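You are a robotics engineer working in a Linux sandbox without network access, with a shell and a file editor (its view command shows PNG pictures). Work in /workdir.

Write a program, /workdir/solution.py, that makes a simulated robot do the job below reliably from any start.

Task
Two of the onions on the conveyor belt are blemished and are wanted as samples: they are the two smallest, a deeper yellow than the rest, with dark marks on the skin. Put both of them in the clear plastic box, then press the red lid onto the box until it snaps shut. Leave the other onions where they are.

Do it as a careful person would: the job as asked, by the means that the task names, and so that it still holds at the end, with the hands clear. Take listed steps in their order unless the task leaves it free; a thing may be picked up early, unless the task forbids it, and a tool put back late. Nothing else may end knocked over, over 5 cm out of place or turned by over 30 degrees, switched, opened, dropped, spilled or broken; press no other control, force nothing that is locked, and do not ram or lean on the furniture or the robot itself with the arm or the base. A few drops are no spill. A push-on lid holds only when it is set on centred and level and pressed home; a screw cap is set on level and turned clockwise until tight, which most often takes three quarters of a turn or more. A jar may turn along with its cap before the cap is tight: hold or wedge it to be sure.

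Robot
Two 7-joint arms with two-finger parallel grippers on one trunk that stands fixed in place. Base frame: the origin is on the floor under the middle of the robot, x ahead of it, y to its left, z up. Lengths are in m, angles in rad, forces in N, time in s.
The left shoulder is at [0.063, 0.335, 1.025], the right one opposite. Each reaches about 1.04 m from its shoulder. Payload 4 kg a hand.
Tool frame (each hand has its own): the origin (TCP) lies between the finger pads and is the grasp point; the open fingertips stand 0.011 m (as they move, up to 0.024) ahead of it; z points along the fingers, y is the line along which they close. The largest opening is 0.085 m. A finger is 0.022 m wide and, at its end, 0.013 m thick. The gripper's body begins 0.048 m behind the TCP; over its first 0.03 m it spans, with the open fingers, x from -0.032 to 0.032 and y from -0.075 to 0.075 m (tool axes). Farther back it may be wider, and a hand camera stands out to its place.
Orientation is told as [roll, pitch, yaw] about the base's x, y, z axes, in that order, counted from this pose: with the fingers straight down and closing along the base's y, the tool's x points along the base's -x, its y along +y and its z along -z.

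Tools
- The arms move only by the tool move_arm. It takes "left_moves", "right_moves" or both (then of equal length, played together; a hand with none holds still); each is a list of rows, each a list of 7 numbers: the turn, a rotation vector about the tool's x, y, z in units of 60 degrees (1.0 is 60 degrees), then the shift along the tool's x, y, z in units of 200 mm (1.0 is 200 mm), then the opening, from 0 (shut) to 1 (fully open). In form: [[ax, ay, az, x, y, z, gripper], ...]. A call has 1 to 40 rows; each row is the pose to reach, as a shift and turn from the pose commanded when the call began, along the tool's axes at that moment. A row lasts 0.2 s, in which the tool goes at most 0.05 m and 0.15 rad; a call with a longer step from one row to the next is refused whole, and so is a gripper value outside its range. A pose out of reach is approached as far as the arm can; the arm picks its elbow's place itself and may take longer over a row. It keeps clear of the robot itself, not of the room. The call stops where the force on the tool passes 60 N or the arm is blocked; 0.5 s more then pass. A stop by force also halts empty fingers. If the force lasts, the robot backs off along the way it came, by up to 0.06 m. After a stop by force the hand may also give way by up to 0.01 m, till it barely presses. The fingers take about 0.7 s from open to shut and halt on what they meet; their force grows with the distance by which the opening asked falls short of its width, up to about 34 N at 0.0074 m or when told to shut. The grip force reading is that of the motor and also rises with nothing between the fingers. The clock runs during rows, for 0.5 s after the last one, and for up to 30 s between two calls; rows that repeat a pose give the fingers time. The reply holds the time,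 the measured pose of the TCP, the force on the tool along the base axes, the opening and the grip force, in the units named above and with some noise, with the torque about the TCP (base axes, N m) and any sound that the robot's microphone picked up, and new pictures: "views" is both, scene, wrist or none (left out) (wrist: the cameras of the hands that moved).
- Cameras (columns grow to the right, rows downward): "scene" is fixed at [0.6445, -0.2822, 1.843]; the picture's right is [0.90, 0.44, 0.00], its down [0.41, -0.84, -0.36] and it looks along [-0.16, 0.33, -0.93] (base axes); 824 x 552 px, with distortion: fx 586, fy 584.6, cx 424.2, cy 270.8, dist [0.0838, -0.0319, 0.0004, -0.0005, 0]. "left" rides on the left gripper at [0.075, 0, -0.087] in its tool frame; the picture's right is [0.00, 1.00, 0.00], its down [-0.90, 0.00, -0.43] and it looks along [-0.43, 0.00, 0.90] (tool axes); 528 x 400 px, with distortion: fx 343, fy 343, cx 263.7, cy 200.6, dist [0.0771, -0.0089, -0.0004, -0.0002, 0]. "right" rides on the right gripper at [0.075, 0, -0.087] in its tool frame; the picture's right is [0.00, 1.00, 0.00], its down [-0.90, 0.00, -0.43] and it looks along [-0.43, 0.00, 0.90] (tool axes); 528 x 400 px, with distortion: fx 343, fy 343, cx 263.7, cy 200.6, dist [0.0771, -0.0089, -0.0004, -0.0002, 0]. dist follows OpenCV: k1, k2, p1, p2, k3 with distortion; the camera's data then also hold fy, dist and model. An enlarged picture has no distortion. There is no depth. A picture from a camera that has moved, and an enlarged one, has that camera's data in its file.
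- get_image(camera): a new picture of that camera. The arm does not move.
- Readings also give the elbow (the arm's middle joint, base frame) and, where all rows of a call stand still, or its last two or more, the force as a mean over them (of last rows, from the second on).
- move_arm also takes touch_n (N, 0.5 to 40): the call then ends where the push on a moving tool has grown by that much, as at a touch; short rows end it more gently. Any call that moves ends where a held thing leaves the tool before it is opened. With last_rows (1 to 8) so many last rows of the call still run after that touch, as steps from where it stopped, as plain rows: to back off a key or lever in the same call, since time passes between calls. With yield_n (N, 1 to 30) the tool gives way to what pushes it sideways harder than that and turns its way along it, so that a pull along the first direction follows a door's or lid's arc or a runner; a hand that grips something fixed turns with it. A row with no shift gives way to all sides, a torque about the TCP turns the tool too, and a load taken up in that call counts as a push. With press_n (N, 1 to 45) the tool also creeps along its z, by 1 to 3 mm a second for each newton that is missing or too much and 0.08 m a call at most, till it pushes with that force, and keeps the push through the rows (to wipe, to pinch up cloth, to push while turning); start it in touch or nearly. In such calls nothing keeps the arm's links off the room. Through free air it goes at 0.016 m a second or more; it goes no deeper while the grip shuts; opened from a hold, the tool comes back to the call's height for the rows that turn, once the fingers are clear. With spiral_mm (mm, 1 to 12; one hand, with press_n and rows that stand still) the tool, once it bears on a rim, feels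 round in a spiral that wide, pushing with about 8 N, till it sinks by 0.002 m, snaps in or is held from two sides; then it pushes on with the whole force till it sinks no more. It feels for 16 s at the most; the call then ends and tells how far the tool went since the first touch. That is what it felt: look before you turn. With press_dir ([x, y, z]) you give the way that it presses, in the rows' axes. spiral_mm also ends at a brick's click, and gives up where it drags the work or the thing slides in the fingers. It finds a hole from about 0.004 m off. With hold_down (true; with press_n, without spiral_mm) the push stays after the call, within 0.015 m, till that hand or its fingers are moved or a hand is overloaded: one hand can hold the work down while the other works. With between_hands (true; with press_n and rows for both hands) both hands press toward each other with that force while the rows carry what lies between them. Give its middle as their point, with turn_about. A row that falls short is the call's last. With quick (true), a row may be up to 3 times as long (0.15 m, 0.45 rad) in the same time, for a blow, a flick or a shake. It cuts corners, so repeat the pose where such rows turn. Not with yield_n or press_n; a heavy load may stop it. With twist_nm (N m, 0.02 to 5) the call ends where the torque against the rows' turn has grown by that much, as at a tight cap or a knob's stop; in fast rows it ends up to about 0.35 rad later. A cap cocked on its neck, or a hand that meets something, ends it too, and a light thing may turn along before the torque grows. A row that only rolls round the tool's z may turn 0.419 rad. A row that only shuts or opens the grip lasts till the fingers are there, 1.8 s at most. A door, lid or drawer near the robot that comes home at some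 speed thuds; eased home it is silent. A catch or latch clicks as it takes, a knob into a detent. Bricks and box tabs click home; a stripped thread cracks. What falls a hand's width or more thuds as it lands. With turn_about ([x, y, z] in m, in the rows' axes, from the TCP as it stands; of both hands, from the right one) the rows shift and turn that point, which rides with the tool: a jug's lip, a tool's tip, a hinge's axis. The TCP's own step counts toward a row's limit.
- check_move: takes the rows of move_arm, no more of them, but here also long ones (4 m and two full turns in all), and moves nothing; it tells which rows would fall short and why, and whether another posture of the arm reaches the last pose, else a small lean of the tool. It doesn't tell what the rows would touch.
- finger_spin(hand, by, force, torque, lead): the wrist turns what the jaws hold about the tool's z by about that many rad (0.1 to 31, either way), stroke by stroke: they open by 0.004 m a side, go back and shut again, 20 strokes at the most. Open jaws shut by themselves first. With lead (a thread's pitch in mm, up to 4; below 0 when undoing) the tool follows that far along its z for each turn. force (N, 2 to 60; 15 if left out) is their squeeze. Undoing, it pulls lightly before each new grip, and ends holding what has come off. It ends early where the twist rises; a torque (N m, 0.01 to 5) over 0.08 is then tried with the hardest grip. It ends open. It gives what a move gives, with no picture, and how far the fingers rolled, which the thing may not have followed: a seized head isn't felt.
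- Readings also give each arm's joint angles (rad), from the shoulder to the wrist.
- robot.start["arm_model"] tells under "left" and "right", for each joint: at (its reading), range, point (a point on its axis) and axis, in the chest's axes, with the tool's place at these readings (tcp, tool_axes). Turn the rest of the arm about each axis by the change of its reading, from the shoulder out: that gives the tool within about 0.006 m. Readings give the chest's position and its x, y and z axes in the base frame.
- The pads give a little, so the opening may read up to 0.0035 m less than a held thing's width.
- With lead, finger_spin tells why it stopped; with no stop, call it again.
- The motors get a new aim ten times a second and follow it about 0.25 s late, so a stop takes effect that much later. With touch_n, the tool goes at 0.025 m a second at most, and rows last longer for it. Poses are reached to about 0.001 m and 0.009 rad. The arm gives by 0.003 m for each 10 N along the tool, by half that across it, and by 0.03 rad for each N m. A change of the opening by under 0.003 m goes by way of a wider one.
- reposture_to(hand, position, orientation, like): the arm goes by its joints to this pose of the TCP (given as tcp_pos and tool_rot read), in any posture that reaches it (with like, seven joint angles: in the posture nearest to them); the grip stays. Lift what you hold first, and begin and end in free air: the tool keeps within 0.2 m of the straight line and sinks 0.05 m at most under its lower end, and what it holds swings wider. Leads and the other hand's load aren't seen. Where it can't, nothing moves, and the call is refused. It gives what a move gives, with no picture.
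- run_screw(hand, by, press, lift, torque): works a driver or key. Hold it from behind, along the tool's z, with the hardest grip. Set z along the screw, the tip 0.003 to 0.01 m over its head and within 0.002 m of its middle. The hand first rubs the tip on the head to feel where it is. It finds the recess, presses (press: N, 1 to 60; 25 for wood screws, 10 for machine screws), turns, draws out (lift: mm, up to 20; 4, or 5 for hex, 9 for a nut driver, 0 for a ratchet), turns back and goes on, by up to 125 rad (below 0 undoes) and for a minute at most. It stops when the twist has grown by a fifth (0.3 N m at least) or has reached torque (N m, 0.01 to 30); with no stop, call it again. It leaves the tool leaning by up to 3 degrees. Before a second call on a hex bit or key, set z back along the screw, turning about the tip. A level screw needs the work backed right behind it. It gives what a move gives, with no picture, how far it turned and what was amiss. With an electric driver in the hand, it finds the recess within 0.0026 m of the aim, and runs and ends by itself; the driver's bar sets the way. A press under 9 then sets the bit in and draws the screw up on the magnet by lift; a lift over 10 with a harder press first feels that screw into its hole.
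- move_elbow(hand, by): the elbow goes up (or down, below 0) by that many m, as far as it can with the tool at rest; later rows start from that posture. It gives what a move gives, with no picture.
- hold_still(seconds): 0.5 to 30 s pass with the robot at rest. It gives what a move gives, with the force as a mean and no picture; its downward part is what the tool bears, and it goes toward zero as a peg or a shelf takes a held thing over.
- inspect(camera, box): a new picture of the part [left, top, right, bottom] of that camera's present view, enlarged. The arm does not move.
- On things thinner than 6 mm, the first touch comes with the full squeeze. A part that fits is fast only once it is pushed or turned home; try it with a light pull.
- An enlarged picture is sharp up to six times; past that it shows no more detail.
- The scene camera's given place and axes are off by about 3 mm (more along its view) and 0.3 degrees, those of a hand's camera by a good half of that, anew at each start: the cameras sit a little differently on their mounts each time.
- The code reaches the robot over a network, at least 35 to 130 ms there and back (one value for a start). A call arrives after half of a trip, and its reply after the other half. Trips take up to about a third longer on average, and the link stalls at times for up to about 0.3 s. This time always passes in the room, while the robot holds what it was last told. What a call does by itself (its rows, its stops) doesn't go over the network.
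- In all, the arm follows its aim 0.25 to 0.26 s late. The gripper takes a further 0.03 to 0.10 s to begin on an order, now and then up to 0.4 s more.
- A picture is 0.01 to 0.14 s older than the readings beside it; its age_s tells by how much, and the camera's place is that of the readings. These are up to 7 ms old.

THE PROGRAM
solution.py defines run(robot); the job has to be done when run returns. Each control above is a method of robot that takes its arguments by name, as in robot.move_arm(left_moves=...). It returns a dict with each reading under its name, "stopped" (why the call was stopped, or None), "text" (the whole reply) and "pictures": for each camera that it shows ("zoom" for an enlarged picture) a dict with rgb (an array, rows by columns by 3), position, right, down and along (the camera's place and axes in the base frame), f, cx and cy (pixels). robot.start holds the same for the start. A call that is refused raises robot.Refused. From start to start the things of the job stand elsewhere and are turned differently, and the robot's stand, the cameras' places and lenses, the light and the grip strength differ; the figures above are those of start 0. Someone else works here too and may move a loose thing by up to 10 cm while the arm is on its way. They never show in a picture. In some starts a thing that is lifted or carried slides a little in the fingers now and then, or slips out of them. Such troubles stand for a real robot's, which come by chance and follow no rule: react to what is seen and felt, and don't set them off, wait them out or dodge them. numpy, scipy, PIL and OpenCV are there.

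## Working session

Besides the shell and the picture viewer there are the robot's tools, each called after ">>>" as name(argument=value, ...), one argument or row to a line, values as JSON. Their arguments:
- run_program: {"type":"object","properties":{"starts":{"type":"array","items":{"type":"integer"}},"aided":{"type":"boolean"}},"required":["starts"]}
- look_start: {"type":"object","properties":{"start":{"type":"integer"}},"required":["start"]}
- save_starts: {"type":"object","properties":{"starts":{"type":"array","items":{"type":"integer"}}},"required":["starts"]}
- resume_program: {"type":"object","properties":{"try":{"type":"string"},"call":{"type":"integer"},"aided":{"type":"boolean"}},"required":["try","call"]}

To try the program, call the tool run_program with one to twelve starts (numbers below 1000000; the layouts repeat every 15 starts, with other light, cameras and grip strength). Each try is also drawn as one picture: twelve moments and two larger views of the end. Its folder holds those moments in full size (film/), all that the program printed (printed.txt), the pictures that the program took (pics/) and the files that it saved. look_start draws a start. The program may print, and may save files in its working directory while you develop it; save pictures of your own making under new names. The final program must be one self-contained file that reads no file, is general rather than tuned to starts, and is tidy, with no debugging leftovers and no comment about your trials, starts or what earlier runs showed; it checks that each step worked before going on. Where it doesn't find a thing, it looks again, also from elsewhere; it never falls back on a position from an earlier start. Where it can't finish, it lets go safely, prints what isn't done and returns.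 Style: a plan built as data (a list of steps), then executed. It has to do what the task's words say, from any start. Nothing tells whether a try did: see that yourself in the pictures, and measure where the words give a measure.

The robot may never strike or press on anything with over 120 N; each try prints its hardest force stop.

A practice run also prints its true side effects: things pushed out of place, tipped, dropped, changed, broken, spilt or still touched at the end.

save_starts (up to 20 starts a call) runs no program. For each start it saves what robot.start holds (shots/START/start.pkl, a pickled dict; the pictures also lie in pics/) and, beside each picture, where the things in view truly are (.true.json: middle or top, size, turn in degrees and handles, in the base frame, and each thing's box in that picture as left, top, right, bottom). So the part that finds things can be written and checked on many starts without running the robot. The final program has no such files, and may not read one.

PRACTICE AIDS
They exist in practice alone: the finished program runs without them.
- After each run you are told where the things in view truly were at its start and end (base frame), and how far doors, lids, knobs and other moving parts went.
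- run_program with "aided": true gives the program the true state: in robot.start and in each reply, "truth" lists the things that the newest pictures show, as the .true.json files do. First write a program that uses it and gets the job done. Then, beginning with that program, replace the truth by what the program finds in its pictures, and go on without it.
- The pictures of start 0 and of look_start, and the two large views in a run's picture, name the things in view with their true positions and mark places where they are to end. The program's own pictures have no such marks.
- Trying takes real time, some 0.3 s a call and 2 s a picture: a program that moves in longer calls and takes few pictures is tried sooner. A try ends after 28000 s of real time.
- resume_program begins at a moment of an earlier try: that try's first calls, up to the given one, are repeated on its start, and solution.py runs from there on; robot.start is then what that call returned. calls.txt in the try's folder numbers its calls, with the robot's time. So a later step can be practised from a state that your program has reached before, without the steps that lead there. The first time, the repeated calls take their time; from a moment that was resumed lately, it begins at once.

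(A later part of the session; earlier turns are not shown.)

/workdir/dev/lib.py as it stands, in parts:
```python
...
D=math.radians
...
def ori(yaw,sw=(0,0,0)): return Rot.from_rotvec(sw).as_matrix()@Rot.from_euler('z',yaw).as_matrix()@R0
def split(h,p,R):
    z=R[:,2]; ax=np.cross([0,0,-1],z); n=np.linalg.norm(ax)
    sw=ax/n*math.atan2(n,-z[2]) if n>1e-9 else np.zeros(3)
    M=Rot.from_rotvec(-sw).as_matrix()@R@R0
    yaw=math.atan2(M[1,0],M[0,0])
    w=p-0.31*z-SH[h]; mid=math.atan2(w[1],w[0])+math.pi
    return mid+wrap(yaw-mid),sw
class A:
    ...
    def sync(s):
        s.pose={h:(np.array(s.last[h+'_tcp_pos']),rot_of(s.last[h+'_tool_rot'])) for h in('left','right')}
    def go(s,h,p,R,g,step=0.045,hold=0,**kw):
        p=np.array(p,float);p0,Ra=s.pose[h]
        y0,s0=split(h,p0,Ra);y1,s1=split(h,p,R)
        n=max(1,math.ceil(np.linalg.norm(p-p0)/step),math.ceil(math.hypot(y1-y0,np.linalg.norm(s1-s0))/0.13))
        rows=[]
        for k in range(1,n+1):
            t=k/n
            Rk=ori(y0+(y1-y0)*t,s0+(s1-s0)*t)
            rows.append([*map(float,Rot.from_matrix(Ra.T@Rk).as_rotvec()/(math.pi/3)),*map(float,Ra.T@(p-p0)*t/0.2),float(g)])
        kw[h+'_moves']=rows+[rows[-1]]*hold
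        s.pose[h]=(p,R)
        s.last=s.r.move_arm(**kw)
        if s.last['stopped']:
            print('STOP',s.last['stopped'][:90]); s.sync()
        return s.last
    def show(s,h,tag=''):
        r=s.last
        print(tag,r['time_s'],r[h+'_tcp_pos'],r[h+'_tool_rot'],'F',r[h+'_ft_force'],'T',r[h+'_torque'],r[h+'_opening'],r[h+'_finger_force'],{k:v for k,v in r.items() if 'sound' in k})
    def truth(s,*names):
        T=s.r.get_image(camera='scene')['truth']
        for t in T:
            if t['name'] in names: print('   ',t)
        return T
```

>>> resume_program(
  try="004_start0",
  call=32,
  aided=true,
)

```text
start 0: the program ran to its end; ended at 100 s after 33 calls; force stops 0; side effects: none; picture: runs/005_start0/film.png
truly, at the start (base frame, m): blemished onion middle [0.728, 0.219, 0.882], turned 29.0 degrees; sample box middle [0.547, 0.072, 0.899], turned -144.0 degrees; blemished onion middle [0.757, -0.181, 0.882], turned -65.0 degrees; lid middle [0.59, -0.228, 0.868], turned 0.0 degrees
truly, at the end (base frame, m): blemished onion middle [0.728, 0.219, 0.882], turned 29.0 degrees; sample box middle [0.555, 0.078, 0.899], turned -144.0 degrees; blemished onion middle [0.757, -0.181, 0.882], turned -65.0 degrees; lid middle [0.555, 0.078, 0.946], turned 36.0 degrees; onion middle [0.728, 0.123, 0.885], turned 0.0 degrees; onion middle [0.815, -0.024, 0.887], turned 0.0 degrees; onion middle [0.859, 0.076, 0.881], turned 0.0 degrees
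a turn about the tool's z of: [4.538, -1.571]"] ['stopped', 'text', 'time_s', 'truth', 'pictures']
    {'name': 'lid', 'centre': [0.549, 0.074, 0.946], 'size': [0.21, 0.14, 0.017], 'yaw': 37.0, 'tilt': 0, 'foot_top_z': [0.938, 0.955]}
press30 82.0 [0.5887, 0.1024, 0.9743] [0.007, -0.002, -0.944] F [-1.3, -2.3, 30.0] T [-0.05, 0.02, 0.05] 0.0 24.4 {}
   ["right joints allow a turn about the tool's z of: [4.538, -1.571]"] ['stopped', 'text', 'time_s', 'truth', 'pictures']
    {'name': 'lid', 'centre': [0.549, 0.074, 0.946], 'size': [0.21, 0.14, 0.017], 'yaw': 37.0, 'tilt': 0, 'foot_top_z': [0.938, 0.955]}
press45 84.5 [0.589, 0.1026, 0.9741] [0.012, 0.003, -0.944] F [-4.3, -5.1, 45.5] T [-0.19, 0.05, 0.03] 0.0 24.0 {}
   ["right joints allow a turn about the tool's z of: [4.538, -1.571]"] ['stopped', 'text', 'time_s', 'truth', 'pictures']
    {'name': 'lid', 'centre': [0.549, 0.075, 0.946], 'size': [0.21, 0.14, 0.017], 'yaw': 37.0, 'tilt': 0, 'foot_top_z': [0.938, 0.955]}
   ['right hand out of reach, approached as far as the arm can: row 1 (row 1: joint 4 at its end (1 is at the shoulder); short by 0.013 m and 0.0 rad)', "right joints allow a turn about the tool's z of: [4.538, -1.396]"] ['stopped', 'text', 'time_s', 'truth', 'pictures']
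    {'name': 'sample box', 'centre': [0.549, 0.075, 0.899], 'size': [0.202, 0.132, 0.098], 'yaw': -144.0, 'tilt': 0, 'foot_top_z': [0.85, 0.948]}
    {'name': 'lid', 'centre': [0.549, 0.075, 0.946], 'size': [0.21, 0.14, 0.017], 'yaw': 37.0, 'tilt': 0, 'foot_top_z': [0.938, 0.955]}
STOP stopped in row 3 (right hand): the force on the tool changed by as much as was asked; the 
t 90.3 [0.4753, 0.0186, 0.9759] [0.035, 0.0, -0.939] F [0.6, 0.5, -0.4] T [0.03, -0.03, -0.02] 0.034 0.1 {}
pull 94.3 [0.4751, 0.0188, 0.9965] [-0.005, 0.0, -0.939] F [-0.2, -0.4, -1.4] T [-0.04, 0.05, 0.0] 0.0116 34.0 {}
   ["right joints allow a turn about the tool's z of: [5.061, -2.094]"] ['stopped', 'text', 'time_s', 'truth', 'pictures']
    {'name': 'sample box', 'centre': [0.549, 0.075, 0.908], 'size': [0.202, 0.132, 0.098], 'yaw': -144.0, 'tilt': 6, 'foot_top_z': [0.849, 0.968]}
    {'name': 'lid', 'centre': [0.553, 0.078, 0.956], 'size': [0.21, 0.14, 0.017], 'yaw': 36.0, 'tilt': 6, 'foot_top_z': [0.936, 0.975]}
back 96.9 [0.4758, 0.0189, 0.9768] [-0.004, 0.0, -0.939] F [-0.9, -0.3, 2.4] T [-0.01, -0.08, 0.0] 0.0119 34.1 {}
   ["right joints allow a turn about the tool's z of: [5.236, -2.094]"] ['stopped', 'text', 'time_s', 'truth', 'pictures']
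```

```bash
cd /workdir; cat runs/005*/printed.txt | grep -v '^left' | cut -c1-220
```

```text
STOP stopped in row 19 (right hand): the force on the tool changed by as much as was asked; the
touch 60.0 [0.47, 0.0178, 0.9784] [-0.007, 0.0, -0.941] F [0.4, 0.2, -0.2] T [0.02, -0.03, 0.01] 0.0 27.2 {}
   ["right joints allow a turn about the tool's z of: [5.236, -2.094]", "stopped in row 19 (right hand): the force on the tool changed by as much as was asked; the commanded pose now lies on the row's line, as far along 
press10 62.4 [0.4699, 0.0176, 0.9783] [0.005, 0.005, -0.941] F [-1.2, -1.7, 10.3] T [-0.13, 0.02, 0.0] 0.0 23.8 {}
   ["right joints allow a turn about the tool's z of: [5.236, -2.269]"] ['stopped', 'text', 'time_s', 'truth', 'pictures']
    {'name': 'lid', 'centre': [0.548, 0.073, 0.946], 'size': [0.21, 0.14, 0.017], 'yaw': 36.0, 'tilt': 0, 'foot_top_z': [0.938, 0.955]}
press20 64.9 [0.47, 0.0178, 0.9781] [0.002, -0.002, -0.946] F [-3.7, -3.3, 19.6] T [-0.13, 0.19, 0.13] 0.0 24.2 {}
   ["right joints allow a turn about the tool's z of: [5.236, -2.269]"] ['stopped', 'text', 'time_s', 'truth', 'pictures']
    {'name': 'lid', 'centre': [0.548, 0.073, 0.946], 'size': [0.21, 0.14, 0.017], 'yaw': 36.0, 'tilt': 0, 'foot_top_z': [0.938, 0.955]}
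press30 67.4 [0.4701, 0.0179, 0.978] [0.002, 0.0, -0.944] F [-5.4, -4.5, 30.7] T [-0.22, 0.26, 0.09] 0.0 23.6 {}
   ["right joints allow a turn about the tool's z of: [5.236, -2.269]"] ['stopped', 'text', 'time_s', 'truth', 'pictures']
    {'name': 'lid', 'centre': [0.548, 0.073, 0.947], 'size': [0.21, 0.14, 0.017], 'yaw': 36.0, 'tilt': 0, 'foot_top_z': [0.938, 0.955]}
press45 70.0 [0.4704, 0.0181, 0.9779] [0.006, -0.002, -0.942] F [-8.7, -8.1, 45.8] T [-0.27, 0.39, 0.18] 0.0 23.9 {}
   ["right joints allow a turn about the tool's z of: [5.236, -2.269]"] ['stopped', 'text', 'time_s', 'truth', 'pictures']
    {'name': 'lid', 'centre': [0.548, 0.073, 0.947], 'size': [0.21, 0.14, 0.017], 'yaw': 37.0, 'tilt': 0, 'foot_top_z': [0.938, 0.955]}
   ["right joints allow a turn about the tool's z of: [5.061, -2.094]"] ['stopped', 'text', 'time_s', 'truth', 'pictures']
    {'name': 'sample box', 'centre': [0.548, 0.074, 0.899], 'size': [0.202, 0.132, 0.098], 'yaw': -144.0, 'tilt': 0, 'foot_top_z': [0.85, 0.948]}
    {'name': 'lid', 'centre': [0.548, 0.074, 0.946], 'size': [0.21, 0.14, 0.017], 'yaw': 37.0, 'tilt': 0, 'foot_top_z': [0.938, 0.955]}
STOP stopped in row 4 (right hand): the force on the tool changed by as much as was asked; the 
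touch 74.5 [0.5885, 0.1022, 0.9747] [-0.012, 0.002, -0.943] F [-0.1, -0.6, 0.6] T [-0.01, -0.04, 0.0] 0.0 27.0 {}
   ["right joints allow a turn about the tool's z of: [4.538, -1.571]", "stopped in row 4 (right hand): the force on the tool changed by as much as was asked; the commanded pose now lies on the row's line, as far along a
press10 76.9 [0.5883, 0.1022, 0.9744] [0.012, 0.0, -0.943] F [-2.1, -2.0, 9.2] T [-0.02, 0.04, 0.01] 0.0 24.4 {}
   ["right joints allow a turn about the tool's z of: [4.538, -1.571]"] ['stopped', 'text', 'time_s', 'truth', 'pictures']
    {'name': 'lid', 'centre': [0.548, 0.074, 0.946], 'size': [0.21, 0.14, 0.017], 'yaw': 37.0, 'tilt': 0, 'foot_top_z': [0.938, 0.955]}
press20 79.5 [0.5886, 0.1023, 0.9742] [0.012, 0.001, -0.943] F [-2.0, -2.4, 20.9] T [-0.07, 0.03, 0.03] 0.0 24.1 {}
   ["right joints allow a turn about the tool's z of: [4.538, -1.571]"] ['stopped', 'text', 'time_s', 'truth', 'pictures']
    {'name': 'lid', 'centre': [0.549, 0.074, 0.946], 'size': [0.21, 0.14, 0.017], 'yaw': 37.0, 'tilt': 0, 'foot_top_z': [0.938, 0.955]}
press30 82.0 [0.5887, 0.1024, 0.9743] [0.007, -0.002, -0.944] F [-1.3, -2.3, 30.0] T [-0.05, 0.02, 0.05] 0.0 24.4 {}
   ["right joints allow a turn about the tool's z of: [4.538, -1.571]"] ['stopped', 'text', 'time_s', 'truth', 'pictures']
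    {'name': 'lid', 'centre': [0.549, 0.074, 0.946], 'size': [0.21, 0.14, 0.017], 'yaw': 37.0, 'tilt': 0, 'foot_top_z': [0.938, 0.955]}
press45 84.5 [0.589, 0.1026, 0.9741] [0.012, 0.003, -0.944] F [-4.3, -5.1, 45.5] T [-0.19, 0.05, 0.03] 0.0 24.0 {}
   ["right joints allow a turn about the tool's z of: [4.538, -1.571]"] ['stopped', 'text', 'time_s', 'truth', 'pictures']
    {'name': 'lid', 'centre': [0.549, 0.075, 0.946], 'size': [0.21, 0.14, 0.017], 'yaw': 37.0, 'tilt': 0, 'foot_top_z': [0.938, 0.955]}
   ['right hand out of reach, approached as far as the arm can: row 1 (row 1: joint 4 at its end (1 is at the shoulder); short by 0.013 m and 0.0 rad)', "right joints allow a turn about the tool's z of: [4.538, -1.396]"]
    {'name': 'sample box', 'centre': [0.549, 0.075, 0.899], 'size': [0.202, 0.132, 0.098], 'yaw': -144.0, 'tilt': 0, 'foot_top_z': [0.85, 0.948]}
    {'name': 'lid', 'centre': [0.549, 0.075, 0.946], 'size': [0.21, 0.14, 0.017], 'yaw': 37.0, 'tilt': 0, 'foot_top_z': [0.938, 0.955]}
STOP stopped in row 3 (right hand): the force on the tool changed by as much as was asked; the 
t 90.3 [0.4753, 0.0186, 0.9759] [0.035, 0.0, -0.939] F [0.6, 0.5, -0.4] T [0.03, -0.03, -0.02] 0.034 0.1 {}
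pull 94.3 [0.4751, 0.0188, 0.9965] [-0.005, 0.0, -0.939] F [-0.2, -0.4, -1.4] T [-0.04, 0.05, 0.0] 0.0116 34.0 {}
   ["right joints allow a turn about the tool's z of: [5.061, -2.094]"] ['stopped', 'text', 'time_s', 'truth', 'pictures']
    {'name': 'sample box', 'centre': [0.549, 0.075, 0.908], 'size': [0.202, 0.132, 0.098], 'yaw': -144.0, 'tilt': 6, 'foot_top_z': [0.849, 0.968]}
    {'name': 'lid', 'centre': [0.553, 0.078, 0.956], 'size': [0.21, 0.14, 0.017], 'yaw': 36.0, 'tilt': 6, 'foot_top_z': [0.936, 0.975]}
back 96.9 [0.4758, 0.0189, 0.9768] [-0.004, 0.0, -0.939] F [-0.9, -0.3, 2.4] T [-0.01, -0.08, 0.0] 0.0119 34.1 {}
   ["right joints allow a turn about the tool's z of: [5.236, -2.094]"] ['stopped', 'text', 'time_s', 'truth', 'pictures']
```

```bash
cd /workdir; head -4 runs/005*/printed.txt; grep -i -n -E "click|sound|heard|thud|snap" runs/00[45]*/printed.txt | head; cat runs/005*/calls.txt | sed -n 28,40p
```

```text
STOP stopped in row 19 (right hand): the force on the tool changed by as much as was asked; the
touch 60.0 [0.47, 0.0178, 0.9784] [-0.007, 0.0, -0.941] F [0.4, 0.2, -0.2] T [0.02, -0.03, 0.01] 0.0 27.2 {}
   ["right joints allow a turn about the tool's z of: [5.236, -2.094]", "stopped in row 19 (right hand): the force on the tool changed by as much as was asked; the commanded pose now lies on the row's line, as far along as the tool got"] ['stopped', 'text', 'time_s', 'stopped in row 19 (right hand)', 'truth', 'pictures']
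press10 62.4 [0.4699, 0.0176, 0.9783] [0.005, 0.005, -0.941] F [-1.2, -1.7, 10.3] T [-0.13, 0.02, 0.0] 0.0 23.8 {}
28 52.0 s move_arm
29 52.1 s get_image
30 53.3 s move_arm
31 53.5 s get_image
32 53.6 s inspect
33 55.6 s move_arm
34 60.0 s move_arm
35 62.4 s move_arm
36 62.5 s get_image
37 64.9 s move_arm
38 65.0 s get_image
39 67.4 s move_arm
40 67.5 s get_image
```

View /workdir/runs/005_start0/film.png

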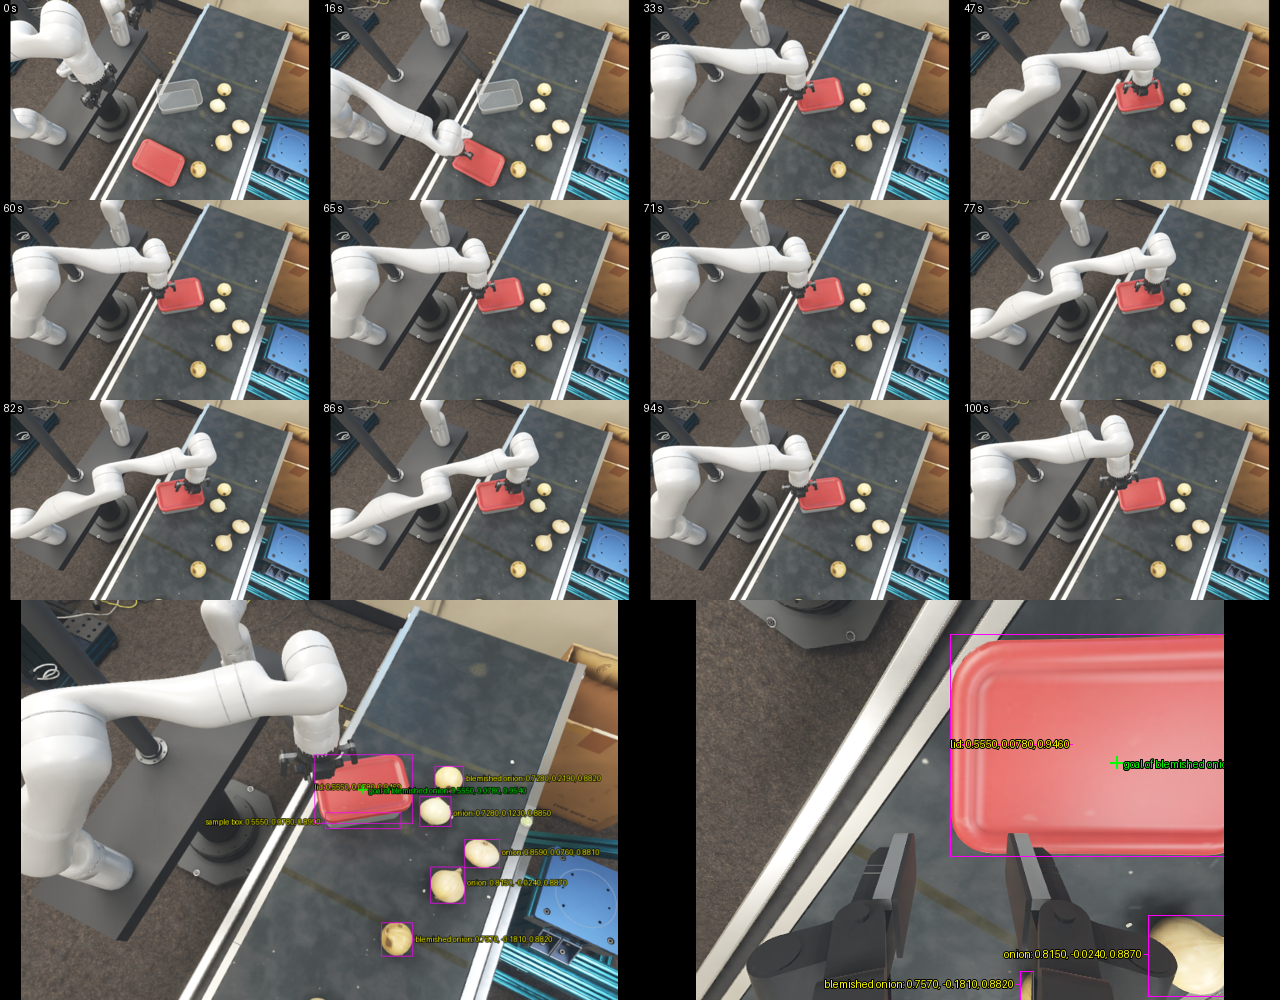

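```bash
cd /workdir; sed -n 8,20p runs/004*/calls.txt | tr '\n' ';'; python3 - <<'E'
s=open('dev/lib.py').read()
s=s.replace("""        if s.last['stopped']:
            print('STOP',s.last['stopped'][:90]); s.sync()""","""        ex=[l for l in s.last['text'].split('\\n') if not l.startswith(('left_','right_','chest','time','stopped in','left joints','right joints'))]
        if ex: print('  EXTRA',ex)
        if s.last['stopped']:
            print('STOP',s.last['stopped'][:90]); s.sync()""")
s=s.replace("print('   ',t)","print('   ',t['name'],t['centre'],t['yaw'],t['tilt'],t['foot_top_z'])")
s=s.replace(",{k:v for k,v in r.items() if 'sound' in k}","")
open('dev/lib.py','w').write(s)
E
cat dev/lib.py > solution.py; cat >> solution.py <<'E'
def run(robot):
    a=A(robot)
    h='right'
    y=D(36); u=np.array([math.cos(y),math.sin(y),0]); c=np.array([0.547,0.072,0])
    R=ori(D(270)+y)
    q=c-0.098*u
    def pull():
        a.go(h,q+[0,0,1.0],R,0.4)
        a.go(h,q+[0,0,0.96],R,0.4,step=0.002,touch_n=1.5); a.show(h,'t'); a.truth('lid')
        a.sync();p=a.pose[h][0].copy()
        a.go(h,p+[0,0,0.001],R,0,hold=4)
        a.go(h,p+[0,0,0.015],R,0,step=0.004,hold=3); a.show(h,'pull')
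        a.truth('lid','sample box')
        a.go(h,p+[0,0,0.002],R,0,step=0.004,hold=3); a.show(h,'back')
        a.go(h,p+[0,0,0.002],R,0.4,hold=4)
        a.go(h,p+[0,0,0.04],R,0.4)
        a.truth('lid','sample box')
    for z in (0.995,0.99,0.987,0.984,0.981,0.979,0.977):
        a.go(h,q+[0,0,z],R,0,step=0.002,hold=3); a.show(h,'z'); a.truth('lid')
    a.go(h,q+[0,0,z],R,0.4,hold=4); a.truth('lid')
    a.go(h,q+[0,0,1.01],R,0.4); a.truth('lid')
    pull()
    a.go(h,c+[0,0,1.01],R,0,hold=3)
    a.go(h,c+[0,0,0.96],R,0,step=0.002,touch_n=1.5); a.show(h,'touch'); a.truth('lid')
    for f in (5,10,20,45):
        a.sync();p=a.pose[h][0].copy()
        a.go(h,p,R,0,hold=8,press_n=f); a.show(h,'press%d'%f); a.truth('lid')
    a.go(h,c+[0,0,1.01],R,0,hold=3); a.truth('lid')
    pull()
E
```

```text
8 20.5 s get_image;9 22.7 s move_arm;10 22.8 s get_image;11 26.7 s move_arm;12 26.8 s get_image;13 32.6 s move_arm;14 32.7 s get_image;15 32.8 s inspect;16 34.5 s move_arm;17 35.5 s move_arm;18 35.6 s get_image;19 35.7 s inspect;20 37.5 s move_arm;
```

>>> resume_program(
  try="004_start0",
  call=12,
  aided=true,
)

```text
start 0: the program ran to its end; ended at 86 s after 51 calls; force stops 0; side effects: none; picture: runs/006_start0/film.png
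truly, at the start (base frame, m): blemished onion middle [0.728, 0.219, 0.882], turned 29.0 degrees; sample box middle [0.547, 0.072, 0.899], turned -144.0 degrees; blemished onion middle [0.757, -0.181, 0.882], turned -65.0 degrees; lid middle [0.59, -0.228, 0.868], turned 0.0 degrees
truly, at the end (base frame, m): blemished onion middle [0.728, 0.219, 0.882], turned 29.0 degrees; sample box middle [0.545, 0.072, 0.899], turned -143.0 degrees; blemished onion middle [0.757, -0.181, 0.882], turned -65.0 degrees; lid middle [0.545, 0.072, 0.946], turned 37.0 degrees; onion middle [0.728, 0.123, 0.885], turned 0.0 degrees; onion middle [0.815, -0.024, 0.887], turned 0.0 degrees; onion middle [0.859, 0.076, 0.881], turned 0.0 degrees
] 36.0 3 [0.947, 0.974]
    lid [0.549, 0.074, 0.956] 36.0 6 [0.937, 0.975]
    lid [0.549, 0.074, 0.956] 36.0 6 [0.937, 0.975]
STOP stopped in row 6 (right hand): the force on the tool changed by as much as was asked; the 
t 47.9 [0.468, 0.0149, 0.9915] [0.0, -0.005, -0.939] F [0.5, 0.7, -0.4] T [0.0, 0.0, 0.03] 0.0338 0.0
    lid [0.549, 0.074, 0.956] 36.0 6 [0.937, 0.975]
pull 51.7 [0.4681, 0.0144, 1.0065] [0.0, 0.0, -0.944] F [1.0, 0.3, 0.1] T [0.03, -0.02, 0.01] 0.0 26.8
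    sample box [0.547, 0.072, 0.899] -144.0 0 [0.85, 0.948]
    lid [0.548, 0.073, 0.952] 36.0 3 [0.937, 0.966]
back 53.8 [0.468, 0.0146, 0.9933] [0.0, 0.0, -0.944] F [-0.5, -0.4, 0.0] T [-0.03, -0.04, -0.01] 0.0 26.8
    sample box [0.547, 0.072, 0.899] -144.0 0 [0.85, 0.948]
    lid [0.548, 0.073, 0.952] 36.0 3 [0.937, 0.966]
STOP stopped in row 18 (right hand): the force on the tool changed by as much as was asked; the
touch 63.0 [0.5474, 0.0723, 0.9805] [0.002, 0.002, -0.944] F [-0.8, -0.9, 3.5] T [-0.13, 0.05, -0.01] 0.0 27.3
    lid [0.548, 0.073, 0.952] 36.0 3 [0.937, 0.966]
press5 65.5 [0.5474, 0.0722, 0.9801] [0.002, 0.0, -0.944] F [-1.2, -1.0, 6.2] T [-0.01, 0.01, -0.01] 0.0 27.7
    lid [0.548, 0.073, 0.952] 36.0 3 [0.937, 0.966]
press10 68.0 [0.5475, 0.0725, 0.9799] [0.005, 0.0, -0.944] F [-1.4, -1.1, 9.2] T [-0.05, 0.03, 0.01] 0.0 23.8
    lid [0.548, 0.073, 0.952] 36.0 3 [0.937, 0.966]
press20 70.6 [0.5474, 0.0725, 0.9797] [0.009, 0.002, -0.944] F [-1.9, -1.5, 19.3] T [-0.07, 0.06, 0.06] 0.0 24.4
    lid [0.548, 0.074, 0.951] 36.0 3 [0.937, 0.966]
press45 73.1 [0.5476, 0.0731, 0.9793] [0.011, -0.002, -0.939] F [-6.2, -5.6, 46.0] T [-0.15, 0.25, 0.03] 0.0 24.3
    lid [0.548, 0.074, 0.951] 36.0 3 [0.937, 0.966]
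    lid [0.548, 0.073, 0.951] 36.0 3 [0.937, 0.966]
  EXTRA ['heard: snap']
STOP stopped in row 2 (right hand): the force on the tool changed by as much as was asked; the 
t 77.1 [0.4716, 0.0177, 0.9799] [0.026, 0.0, -0.939] F [0.3, -0.5, 0.4] T [0.0, -0.04, 0.0] 0.0342 0.0
    lid [0.545, 0.072, 0.946] 37.0 0 [0.938, 0.955]
pull 80.9 [0.4721, 0.0178, 0.9954] [-0.002, 0.005, -0.939] F [0.2, -1.0, -0.5] T [-0.01, 0.0, -0.01] 0.0002 27.7
    sample box [0.545, 0.072, 0.899] -143.0 0 [0.85, 0.948]
    lid [0.545, 0.072, 0.946] 37.0 0 [0.938, 0.955]
back 83.0 [0.4721, 0.0177, 0.9827] [-0.002, 0.005, -0.939] F [0.1, 0.3, -0.3] T [0.01, -0.01, 0.0] 0.0002 27.4
    sample box [0.545, 0.072, 0.899] -143.0 0 [0.85, 0.948]
    lid [0.545, 0.072, 0.946] 37.0 0 [0.938, 0.955]
```

```bash
cd /workdir; cat runs/006*/printed.txt | cut -c1-220
```

```text
z 30.7 [0.4683, 0.0157, 0.9949] [0.0, -0.002, -0.939] F [0.3, -0.1, 0.3] T [-0.05, 0.04, -0.01] 0.012 33.9
    lid [0.548, 0.074, 0.966] 36.0 0 [0.957, 0.975]
z 32.6 [0.4684, 0.0157, 0.9946] [0.002, 0.0, -0.939] F [-1.0, -1.6, 6.3] T [-0.02, 0.12, 0.01] 0.012 34.1
    lid [0.548, 0.074, 0.965] 36.0 1 [0.955, 0.974]
z 34.4 [0.4686, 0.016, 0.9943] [0.007, 0.002, -0.939] F [0.5, 0.6, 10.4] T [-0.01, 0.08, 0.0] 0.012 33.6
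    lid [0.548, 0.074, 0.961] 36.0 2 [0.948, 0.974]
z 36.1 [0.4688, 0.0163, 0.9941] [0.01, 0.0, -0.941] F [0.0, -0.8, 14.6] T [-0.05, 0.09, -0.02] 0.012 33.7
    lid [0.549, 0.074, 0.961] 36.0 3 [0.947, 0.974]
z 37.9 [0.4689, 0.0164, 0.9941] [0.016, 0.0, -0.939] F [-0.8, -0.3, 18.9] T [-0.02, 0.02, 0.0] 0.012 33.7
    lid [0.549, 0.074, 0.961] 36.0 3 [0.947, 0.974]
z 39.6 [0.4693, 0.0167, 0.9937] [0.017, 0.0, -0.939] F [-0.2, -0.4, 21.0] T [-0.03, 0.07, -0.02] 0.012 34.3
    lid [0.549, 0.074, 0.96] 36.0 3 [0.947, 0.974]
z 41.3 [0.4696, 0.0169, 0.9937] [0.019, 0.0, -0.939] F [-1.8, -1.1, 24.8] T [-0.02, 0.1, -0.02] 0.012 33.7
    lid [0.549, 0.075, 0.96] 36.0 3 [0.947, 0.974]
    lid [0.549, 0.074, 0.956] 36.0 6 [0.937, 0.975]
    lid [0.549, 0.074, 0.956] 36.0 6 [0.937, 0.975]
STOP stopped in row 6 (right hand): the force on the tool changed by as much as was asked; the 
t 47.9 [0.468, 0.0149, 0.9915] [0.0, -0.005, -0.939] F [0.5, 0.7, -0.4] T [0.0, 0.0, 0.03] 0.0338 0.0
    lid [0.549, 0.074, 0.956] 36.0 6 [0.937, 0.975]
pull 51.7 [0.4681, 0.0144, 1.0065] [0.0, 0.0, -0.944] F [1.0, 0.3, 0.1] T [0.03, -0.02, 0.01] 0.0 26.8
    sample box [0.547, 0.072, 0.899] -144.0 0 [0.85, 0.948]
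    lid [0.548, 0.073, 0.952] 36.0 3 [0.937, 0.966]
back 53.8 [0.468, 0.0146, 0.9933] [0.0, 0.0, -0.944] F [-0.5, -0.4, 0.0] T [-0.03, -0.04, -0.01] 0.0 26.8
    sample box [0.547, 0.072, 0.899] -144.0 0 [0.85, 0.948]
    lid [0.548, 0.073, 0.952] 36.0 3 [0.937, 0.966]
STOP stopped in row 18 (right hand): the force on the tool changed by as much as was asked; the
touch 63.0 [0.5474, 0.0723, 0.9805] [0.002, 0.002, -0.944] F [-0.8, -0.9, 3.5] T [-0.13, 0.05, -0.01] 0.0 27.3
    lid [0.548, 0.073, 0.952] 36.0 3 [0.937, 0.966]
press5 65.5 [0.5474, 0.0722, 0.9801] [0.002, 0.0, -0.944] F [-1.2, -1.0, 6.2] T [-0.01, 0.01, -0.01] 0.0 27.7
    lid [0.548, 0.073, 0.952] 36.0 3 [0.937, 0.966]
press10 68.0 [0.5475, 0.0725, 0.9799] [0.005, 0.0, -0.944] F [-1.4, -1.1, 9.2] T [-0.05, 0.03, 0.01] 0.0 23.8
    lid [0.548, 0.073, 0.952] 36.0 3 [0.937, 0.966]
press20 70.6 [0.5474, 0.0725, 0.9797] [0.009, 0.002, -0.944] F [-1.9, -1.5, 19.3] T [-0.07, 0.06, 0.06] 0.0 24.4
    lid [0.548, 0.074, 0.951] 36.0 3 [0.937, 0.966]
press45 73.1 [0.5476, 0.0731, 0.9793] [0.011, -0.002, -0.939] F [-6.2, -5.6, 46.0] T [-0.15, 0.25, 0.03] 0.0 24.3
    lid [0.548, 0.074, 0.951] 36.0 3 [0.937, 0.966]
    lid [0.548, 0.073, 0.951] 36.0 3 [0.937, 0.966]
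  EXTRA ['heard: snap']
STOP stopped in row 2 (right hand): the force on the tool changed by as much as was asked; the 
t 77.1 [0.4716, 0.0177, 0.9799] [0.026, 0.0, -0.939] F [0.3, -0.5, 0.4] T [0.0, -0.04, 0.0] 0.0342 0.0
    lid [0.545, 0.072, 0.946] 37.0 0 [0.938, 0.955]
pull 80.9 [0.4721, 0.0178, 0.9954] [-0.002, 0.005, -0.939] F [0.2, -1.0, -0.5] T [-0.01, 0.0, -0.01] 0.0002 27.7
    sample box [0.545, 0.072, 0.899] -143.0 0 [0.85, 0.948]
    lid [0.545, 0.072, 0.946] 37.0 0 [0.938, 0.955]
back 83.0 [0.4721, 0.0177, 0.9827] [-0.002, 0.005, -0.939] F [0.1, 0.3, -0.3] T [0.01, -0.01, 0.0] 0.0002 27.4
    sample box [0.545, 0.072, 0.899] -143.0 0 [0.85, 0.948]
    lid [0.545, 0.072, 0.946] 37.0 0 [0.938, 0.955]
```

```bash
cd /workdir; cat dev/lib.py > solution.py; cat >> solution.py <<'E'
def run(robot):
    a=A(robot)
    h='right'
    y=D(36); u=np.array([math.cos(y),math.sin(y),0]); v=np.array([-u[1],u[0],0]); c=np.array([0.547,0.072,0]); Z=np.array([0,0,1.])
    ey=D(1.5)
    R=ori(D(270)+y+ey)
    def pose(du,dz,tilt,dv=0.003):
        # tilt about the far top edge of the box; held end raised
        Q=Rot.from_rotvec(v*D(tilt)).as_matrix()
        piv=c+0.101*u+0.948*Z
        tcp=c-0.098*Rot.from_euler('z',ey).apply(u)+0.976*Z
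        return piv+Q@(tcp-piv)+du*u+dz*Z+dv*v, Q@R
    for du,dz,t in [(0.012,0.035,12),(0.012,0.004,12),(0.004,0.003,12),(-0.004,0.003,12),(-0.004,0.002,8),(-0.004,0.001,5),(-0.004,0.001,3),(-0.004,0.001,1.5),(-0.004,0.0,0)]:
        a.go(h,*pose(du,dz,t),0,step=0.003,hold=2); a.show(h,str((du,dz,t))); a.truth('lid','sample box')
    p,R=a.pose[h]
    a.go(h,p,R,0.4,hold=4); a.truth('lid')
    a.go(h,p+[0,0,0.03],R,0.4); a.truth('lid','sample box')
    a.go(h,c+[0,0,1.01],R,0,hold=3)
    a.go(h,c+[0,0,0.96],R,0,step=0.002,touch_n=1.5); a.show(h,'touch'); a.truth('lid')
    p=a.pose[h][0]
    for d in (0.002,0.004,0.006,0.009,0.012,0.015):
        a.go(h,p-d*Z,R,0,hold=4); a.show(h,'press%f'%d); a.truth('lid')
    a.go(h,c+[0,0,1.01],R,0,hold=3); a.show(h); a.truth('lid')
E
```

```text
(no output)
```

>>> resume_program(
  try="004_start0",
  call=12,
  aided=true,
)

```text
start 0: the program ran to its end; ended at 68 s after 39 calls; force stops 0; side effects: none; picture: runs/007_start0/film.png
truly, at the start (base frame, m): blemished onion middle [0.728, 0.219, 0.882], turned 29.0 degrees; sample box middle [0.547, 0.072, 0.899], turned -144.0 degrees; blemished onion middle [0.757, -0.181, 0.882], turned -65.0 degrees; lid middle [0.59, -0.228, 0.868], turned 0.0 degrees
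truly, at the end (base frame, m): blemished onion middle [0.728, 0.219, 0.882], turned 29.0 degrees; sample box middle [0.542, 0.072, 0.899], turned -142.0 degrees; blemished onion middle [0.757, -0.181, 0.882], turned -65.0 degrees; lid middle [0.542, 0.072, 0.946], turned 38.0 degrees; onion middle [0.728, 0.123, 0.885], turned 0.0 degrees; onion middle [0.815, -0.024, 0.887], turned 0.0 degrees; onion middle [0.859, 0.076, 0.881], turned 0.0 degrees
, 0.0, -0.913] F [-0.2, -0.1, -0.9] T [-0.03, 0.06, -0.02] 0.012 33.8
    sample box [0.542, 0.072, 0.899] -142.0 0 [0.85, 0.948]
    lid [0.543, 0.073, 0.956] 38.0 5 [0.938, 0.973]
(-0.004, 0.001, 3) 42.9 [0.4657, 0.0137, 0.987] [-0.054, 0.002, -0.913] F [-0.2, 0.2, -0.2] T [0.0, 0.06, -0.03] 0.012 33.8
    sample box [0.542, 0.072, 0.899] -142.0 0 [0.85, 0.948]
    lid [0.543, 0.073, 0.953] 38.0 3 [0.938, 0.967]
(-0.004, 0.001, 1.5) 44.4 [0.4653, 0.0134, 0.9855] [-0.026, 0.0, -0.913] F [-1.1, -1.7, 5.0] T [0.03, 0.08, 0.02] 0.012 34.1
    sample box [0.542, 0.072, 0.899] -142.0 0 [0.85, 0.948]
    lid [0.543, 0.073, 0.954] 38.0 2 [0.943, 0.965]
(-0.004, 0.0, 0) 46.2 [0.4643, 0.0129, 0.9848] [0.007, 0.0, -0.912] F [-3.9, -2.9, 13.7] T [-0.02, 0.12, 0.05] 0.012 34.4
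    sample box [0.542, 0.072, 0.899] -142.0 0 [0.85, 0.948]
    lid [0.543, 0.073, 0.956] 38.0 0 [0.948, 0.964]
    lid [0.542, 0.073, 0.951] 38.0 3 [0.936, 0.966]
    sample box [0.542, 0.072, 0.899] -142.0 0 [0.85, 0.948]
    lid [0.542, 0.073, 0.951] 38.0 3 [0.936, 0.966]
STOP stopped in row 18 (right hand): the force on the tool changed by as much as was asked; the
touch 55.6 [0.5476, 0.0723, 0.9797] [0.003, -0.009, -0.911] F [-1.3, 0.5, 0.7] T [-0.05, 0.02, -0.01] 0.0 27.3
    lid [0.542, 0.073, 0.951] 38.0 3 [0.936, 0.966]
press0.002000 57.5 [0.5476, 0.0721, 0.978] [-0.003, 0.002, -0.92] F [0.2, -0.7, 1.0] T [0.01, -0.01, -0.01] 0.0 27.5
    lid [0.542, 0.072, 0.948] 38.0 0 [0.939, 0.956]
press0.004000 59.2 [0.5477, 0.0724, 0.9761] [-0.003, 0.002, -0.92] F [0.2, 0.3, 0.5] T [0.02, 0.01, 0.01] 0.0 24.3
    lid [0.542, 0.072, 0.948] 38.0 0 [0.939, 0.956]
press0.006000 61.0 [0.5478, 0.0724, 0.976] [-0.002, 0.002, -0.92] F [-0.7, 0.3, 2.6] T [0.02, -0.04, 0.01] 0.0 23.8
    lid [0.542, 0.072, 0.948] 38.0 0 [0.939, 0.956]
press0.009000 62.7 [0.548, 0.0726, 0.9758] [0.0, 0.002, -0.92] F [-0.7, -0.2, 6.2] T [-0.01, 0.0, 0.0] 0.0 23.6
    lid [0.542, 0.072, 0.947] 38.0 0 [0.939, 0.956]
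press0.012000 64.5 [0.5479, 0.0726, 0.9757] [0.005, 0.002, -0.92] F [0.2, -0.3, 9.5] T [-0.02, 0.0, 0.0] 0.0 23.8
    lid [0.542, 0.072, 0.947] 38.0 0 [0.939, 0.956]
  EXTRA ['heard: snap']
press0.015000 66.2 [0.5478, 0.0725, 0.9747] [0.007, 0.002, -0.919] F [-0.8, -1.2, 13.2] T [-0.01, 0.01, -0.01] 0.0 24.2
    lid [0.542, 0.072, 0.946] 38.0 0 [0.938, 0.955]
 67.9 [0.5461, 0.0724, 1.0099] [-0.004, 0.002, -0.92] F [0.0, -0.6, -0.7] T [0.04, -0.02, -0.02] 0.0 27.2
    lid [0.542, 0.072, 0.946] 38.0 0 [0.938, 0.955]
```

```bash
cd /workdir; head -28 runs/007*/printed.txt | cut -c1-220
```

```text
(0.012, 0.035, 12) 30.3 [0.4854, 0.029, 1.0511] [-0.208, -0.002, -0.918] F [0.4, 0.3, -0.3] T [-0.02, 0.02, -0.01] 0.012 33.7
    sample box [0.547, 0.072, 0.899] -144.0 0 [0.85, 0.948]
    lid [0.558, 0.084, 1.003] 37.0 12 [0.972, 1.033]
(0.012, 0.004, 12) 33.6 [0.4854, 0.0287, 1.0203] [-0.208, -0.002, -0.918] F [0.4, -0.8, -0.2] T [-0.03, 0.04, -0.02] 0.012 33.7
    sample box [0.547, 0.072, 0.899] -144.0 0 [0.85, 0.948]
    lid [0.558, 0.083, 0.972] 37.0 12 [0.941, 1.002]
(0.004, 0.003, 12) 35.4 [0.4792, 0.0242, 1.0196] [-0.206, -0.002, -0.918] F [0.3, -0.8, -0.5] T [-0.04, 0.02, -0.01] 0.012 33.8
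    sample box [0.547, 0.072, 0.899] -144.0 0 [0.85, 0.948]
    lid [0.552, 0.079, 0.971] 37.0 12 [0.941, 1.001]
(-0.004, 0.003, 12) 37.1 [0.4731, 0.019, 1.019] [-0.213, 0.004, -0.913] F [0.3, 0.2, -0.8] T [-0.01, 0.02, 0.0] 0.012 34.6
    sample box [0.542, 0.072, 0.899] -142.0 0 [0.85, 0.948]
    lid [0.545, 0.074, 0.97] 38.0 12 [0.939, 1.0]
(-0.004, 0.002, 8) 39.2 [0.4692, 0.0168, 1.0057] [-0.138, 0.003, -0.913] F [-0.7, 0.1, -1.1] T [-0.01, 0.03, 0.03] 0.012 34.0
    sample box [0.542, 0.072, 0.899] -142.0 0 [0.85, 0.948]
    lid [0.544, 0.074, 0.963] 38.0 8 [0.94, 0.986]
(-0.004, 0.001, 5) 41.2 [0.4668, 0.0147, 0.9931] [-0.087, 0.0, -0.913] F [-0.2, -0.1, -0.9] T [-0.03, 0.06, -0.02] 0.012 33.8
    sample box [0.542, 0.072, 0.899] -142.0 0 [0.85, 0.948]
    lid [0.543, 0.073, 0.956] 38.0 5 [0.938, 0.973]
(-0.004, 0.001, 3) 42.9 [0.4657, 0.0137, 0.987] [-0.054, 0.002, -0.913] F [-0.2, 0.2, -0.2] T [0.0, 0.06, -0.03] 0.012 33.8
    sample box [0.542, 0.072, 0.899] -142.0 0 [0.85, 0.948]
    lid [0.543, 0.073, 0.953] 38.0 3 [0.938, 0.967]
(-0.004, 0.001, 1.5) 44.4 [0.4653, 0.0134, 0.9855] [-0.026, 0.0, -0.913] F [-1.1, -1.7, 5.0] T [0.03, 0.08, 0.02] 0.012 34.1
    sample box [0.542, 0.072, 0.899] -142.0 0 [0.85, 0.948]
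    lid [0.543, 0.073, 0.954] 38.0 2 [0.943, 0.965]
(-0.004, 0.0, 0) 46.2 [0.4643, 0.0129, 0.9848] [0.007, 0.0, -0.912] F [-3.9, -2.9, 13.7] T [-0.02, 0.12, 0.05] 0.012 34.4
    sample box [0.542, 0.072, 0.899] -142.0 0 [0.85, 0.948]
    lid [0.543, 0.073, 0.956] 38.0 0 [0.948, 0.964]
    lid [0.542, 0.073, 0.951] 38.0 3 [0.936, 0.966]
```

```bash
cd /workdir; cat dev/lib.py > solution.py; cat >> solution.py <<'E'
def run(robot):
    a=A(robot)
    h='right'
    y=D(36); u=np.array([math.cos(y),math.sin(y),0]); v=np.array([-u[1],u[0],0]); c=np.array([0.547,0.072,0]); Z=np.array([0,0,1.])
    R=ori(D(270)+y)
    a.truth('lid','sample box')
    a.go(h,c+[0,0,1.01],R,0,hold=3)
    a.go(h,c+[0,0,0.96],R,0,step=0.002,touch_n=3); a.show(h,'touch'); a.truth('lid')
    p=a.pose[h][0]
    for f in (10,20,30):
        a.go(h,p,R,0,hold=8,press_n=f); a.show(h,'press%d'%f); a.truth('lid')
    a.go(h,p+0.04*Z,R,0,hold=3); a.show(h); a.truth('lid'); a.sync()
    a.go(h,c+[0,0,0.96],R,0,step=0.002,touch_n=3); a.show(h,'touch'); a.truth('lid')
    p=a.pose[h][0]
    for d in (0.006,0.009,0.012,0.015,0.02,0.025):
        a.go(h,p-d*Z,R,0,hold=4); a.show(h,'press%f'%d); a.truth('lid')
    a.go(h,c+[0,0,1.01],R,0,hold=3); a.show(h); a.truth('lid')
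E
```

```text
(no output)
```

>>> resume_program(
  try="004_start0",
  call=19,
  aided=true,
)

```text
start 0: the program ran to its end; ended at 66 s after 28 calls; force stops 0; side effects: none; picture: runs/008_start0/film.png
truly, at the start (base frame, m): blemished onion middle [0.728, 0.219, 0.882], turned 29.0 degrees; sample box middle [0.547, 0.072, 0.899], turned -144.0 degrees; blemished onion middle [0.757, -0.181, 0.882], turned -65.0 degrees; lid middle [0.59, -0.228, 0.868], turned 0.0 degrees
truly, at the end (base frame, m): blemished onion middle [0.728, 0.219, 0.882], turned 29.0 degrees; sample box middle [0.548, 0.073, 0.899], turned -144.0 degrees; blemished onion middle [0.757, -0.181, 0.882], turned -65.0 degrees; lid middle [0.548, 0.073, 0.946], turned 36.0 degrees; onion middle [0.728, 0.123, 0.885], turned 0.0 degrees; onion middle [0.815, -0.024, 0.887], turned 0.0 degrees; onion middle [0.859, 0.076, 0.881], turned 0.0 degrees
    sample box [0.547, 0.072, 0.899] -144.0 0 [0.85, 0.948]
    lid [0.547, 0.072, 0.948] 36.0 0 [0.939, 0.956]
STOP stopped in row 19 (right hand): the force on the tool changed by as much as was asked; the
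touch 42.1 [0.5469, 0.0715, 0.9761] [-0.002, 0.0, -0.941] F [0.1, -0.7, 0.9] T [-0.03, 0.01, 0.02] 0.0 23.8
    lid [0.547, 0.072, 0.948] 36.0 0 [0.939, 0.956]
press10 44.6 [0.5469, 0.0716, 0.9756] [0.005, 0.0, -0.942] F [-1.4, -1.5, 11.4] T [-0.04, 0.03, 0.0] 0.0 23.5
    lid [0.547, 0.072, 0.947] 36.0 0 [0.939, 0.956]
  EXTRA ['heard: snap']
press20 47.1 [0.5469, 0.0717, 0.9744] [0.01, 0.0, -0.942] F [-3.4, -3.5, 19.2] T [-0.12, 0.08, 0.0] 0.0 24.0
    lid [0.547, 0.072, 0.946] 36.0 0 [0.938, 0.955]
press30 49.7 [0.547, 0.0718, 0.9743] [0.016, 0.0, -0.941] F [-7.1, -5.0, 29.6] T [-0.09, 0.14, 0.05] 0.0 23.6
    lid [0.547, 0.072, 0.946] 36.0 0 [0.938, 0.955]
 51.2 [0.5474, 0.072, 0.9917] [-0.002, 0.0, -0.941] F [0.4, -0.4, 0.2] T [0.0, -0.02, 0.0] 0.0 26.9
    lid [0.547, 0.072, 0.946] 36.0 0 [0.938, 0.955]
STOP stopped in row 11 (right hand): the force on the tool changed by as much as was asked; the
touch 54.1 [0.5468, 0.072, 0.9749] [-0.002, 0.0, -0.942] F [-0.8, 0.0, 0.2] T [-0.02, 0.0, -0.01] 0.0 24.1
    lid [0.547, 0.072, 0.946] 36.0 0 [0.938, 0.955]
press0.006000 55.8 [0.5468, 0.0719, 0.9748] [0.005, 0.0, -0.949] F [-0.9, -1.6, 8.1] T [-0.09, 0.06, 0.06] 0.0 24.1
    lid [0.547, 0.072, 0.946] 36.0 0 [0.938, 0.955]
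press0.009000 57.7 [0.5468, 0.072, 0.9747] [0.009, 0.0, -0.95] F [-2.2, -2.7, 11.8] T [-0.03, 0.05, 0.04] 0.0 24.1
    lid [0.548, 0.073, 0.946] 36.0 0 [0.938, 0.955]
press0.012000 59.4 [0.5469, 0.072, 0.9746] [0.011, 0.0, -0.95] F [-3.7, -3.2, 16.1] T [-0.03, 0.04, 0.01] 0.0 24.1
    lid [0.548, 0.073, 0.946] 36.0 0 [0.938, 0.955]
press0.015000 61.1 [0.5469, 0.0721, 0.9745] [0.012, 0.0, -0.949] F [-4.4, -3.7, 19.9] T [-0.11, 0.12, 0.0] 0.0 24.4
    lid [0.548, 0.073, 0.946] 36.0 0 [0.938, 0.955]
press0.020000 62.9 [0.5469, 0.0721, 0.9744] [0.019, 0.0, -0.949] F [-2.7, -3.3, 25.6] T [-0.05, 0.1, 0.03] 0.0 23.9
    lid [0.548, 0.073, 0.946] 36.0 0 [0.938, 0.955]
press0.025000 64.6 [0.5471, 0.0723, 0.9744] [0.019, 0.0, -0.949] F [-5.3, -6.2, 31.0] T [-0.14, 0.15, 0.01] 0.0 24.2
    lid [0.548, 0.073, 0.946] 36.0 0 [0.938, 0.955]
 66.4 [0.5471, 0.0717, 1.0097] [0.002, 0.0, -0.952] F [0.5, 0.0, -0.9] T [-0.01, -0.04, -0.03] 0.0 27.3
    lid [0.548, 0.073, 0.946] 36.0 0 [0.938, 0.955]
```

```bash
cd /workdir; cat dev/lib.py > solution.py; cat >> solution.py <<'E'
def run(robot):
    a=A(robot)
    h='right'
    y=D(36); u=np.array([math.cos(y),math.sin(y),0]); v=np.array([-u[1],u[0],0]); c=np.array([0.547,0.072,0]); Z=np.array([0,0,1.])
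    R=ori(D(270)+y)
    a.truth('lid','sample box')
    a.go(h,c-0.06*u+[0,0,1.01],R,0,hold=3)
    a.go(h,c-0.06*u+[0,0,0.9775],R,0,step=0.01)
    a.go(h,c-0.083*u+[0,0,0.9775],R,0,step=0.002); a.show(h,'pushed'); a.truth('lid','sample box')
    a.go(h,c+[0,0,0.9785],R,0,step=0.02)
    a.go(h,c-0.049*v+[0,0,0.9775],R,0,step=0.003); a.show(h,'pushed'); a.truth('lid','sample box')
    a.go(h,c+[0,0,0.985],R,0,hold=3)
    a.go(h,c+[0,0,0.96],R,0,step=0.002,touch_n=3); a.show(h,'touch'); a.truth('lid','sample box')
    p=a.pose[h][0]
    for f in (10,13,16,20,30,45):
        a.go(h,p,R,0,hold=8,press_n=f); a.show(h,'press%d'%f); a.truth('lid')
    a.go(h,p+0.04*Z,R,0,hold=3); a.show(h); a.truth('lid','sample box'); a.sync()
E
```

```text
(no output)
```

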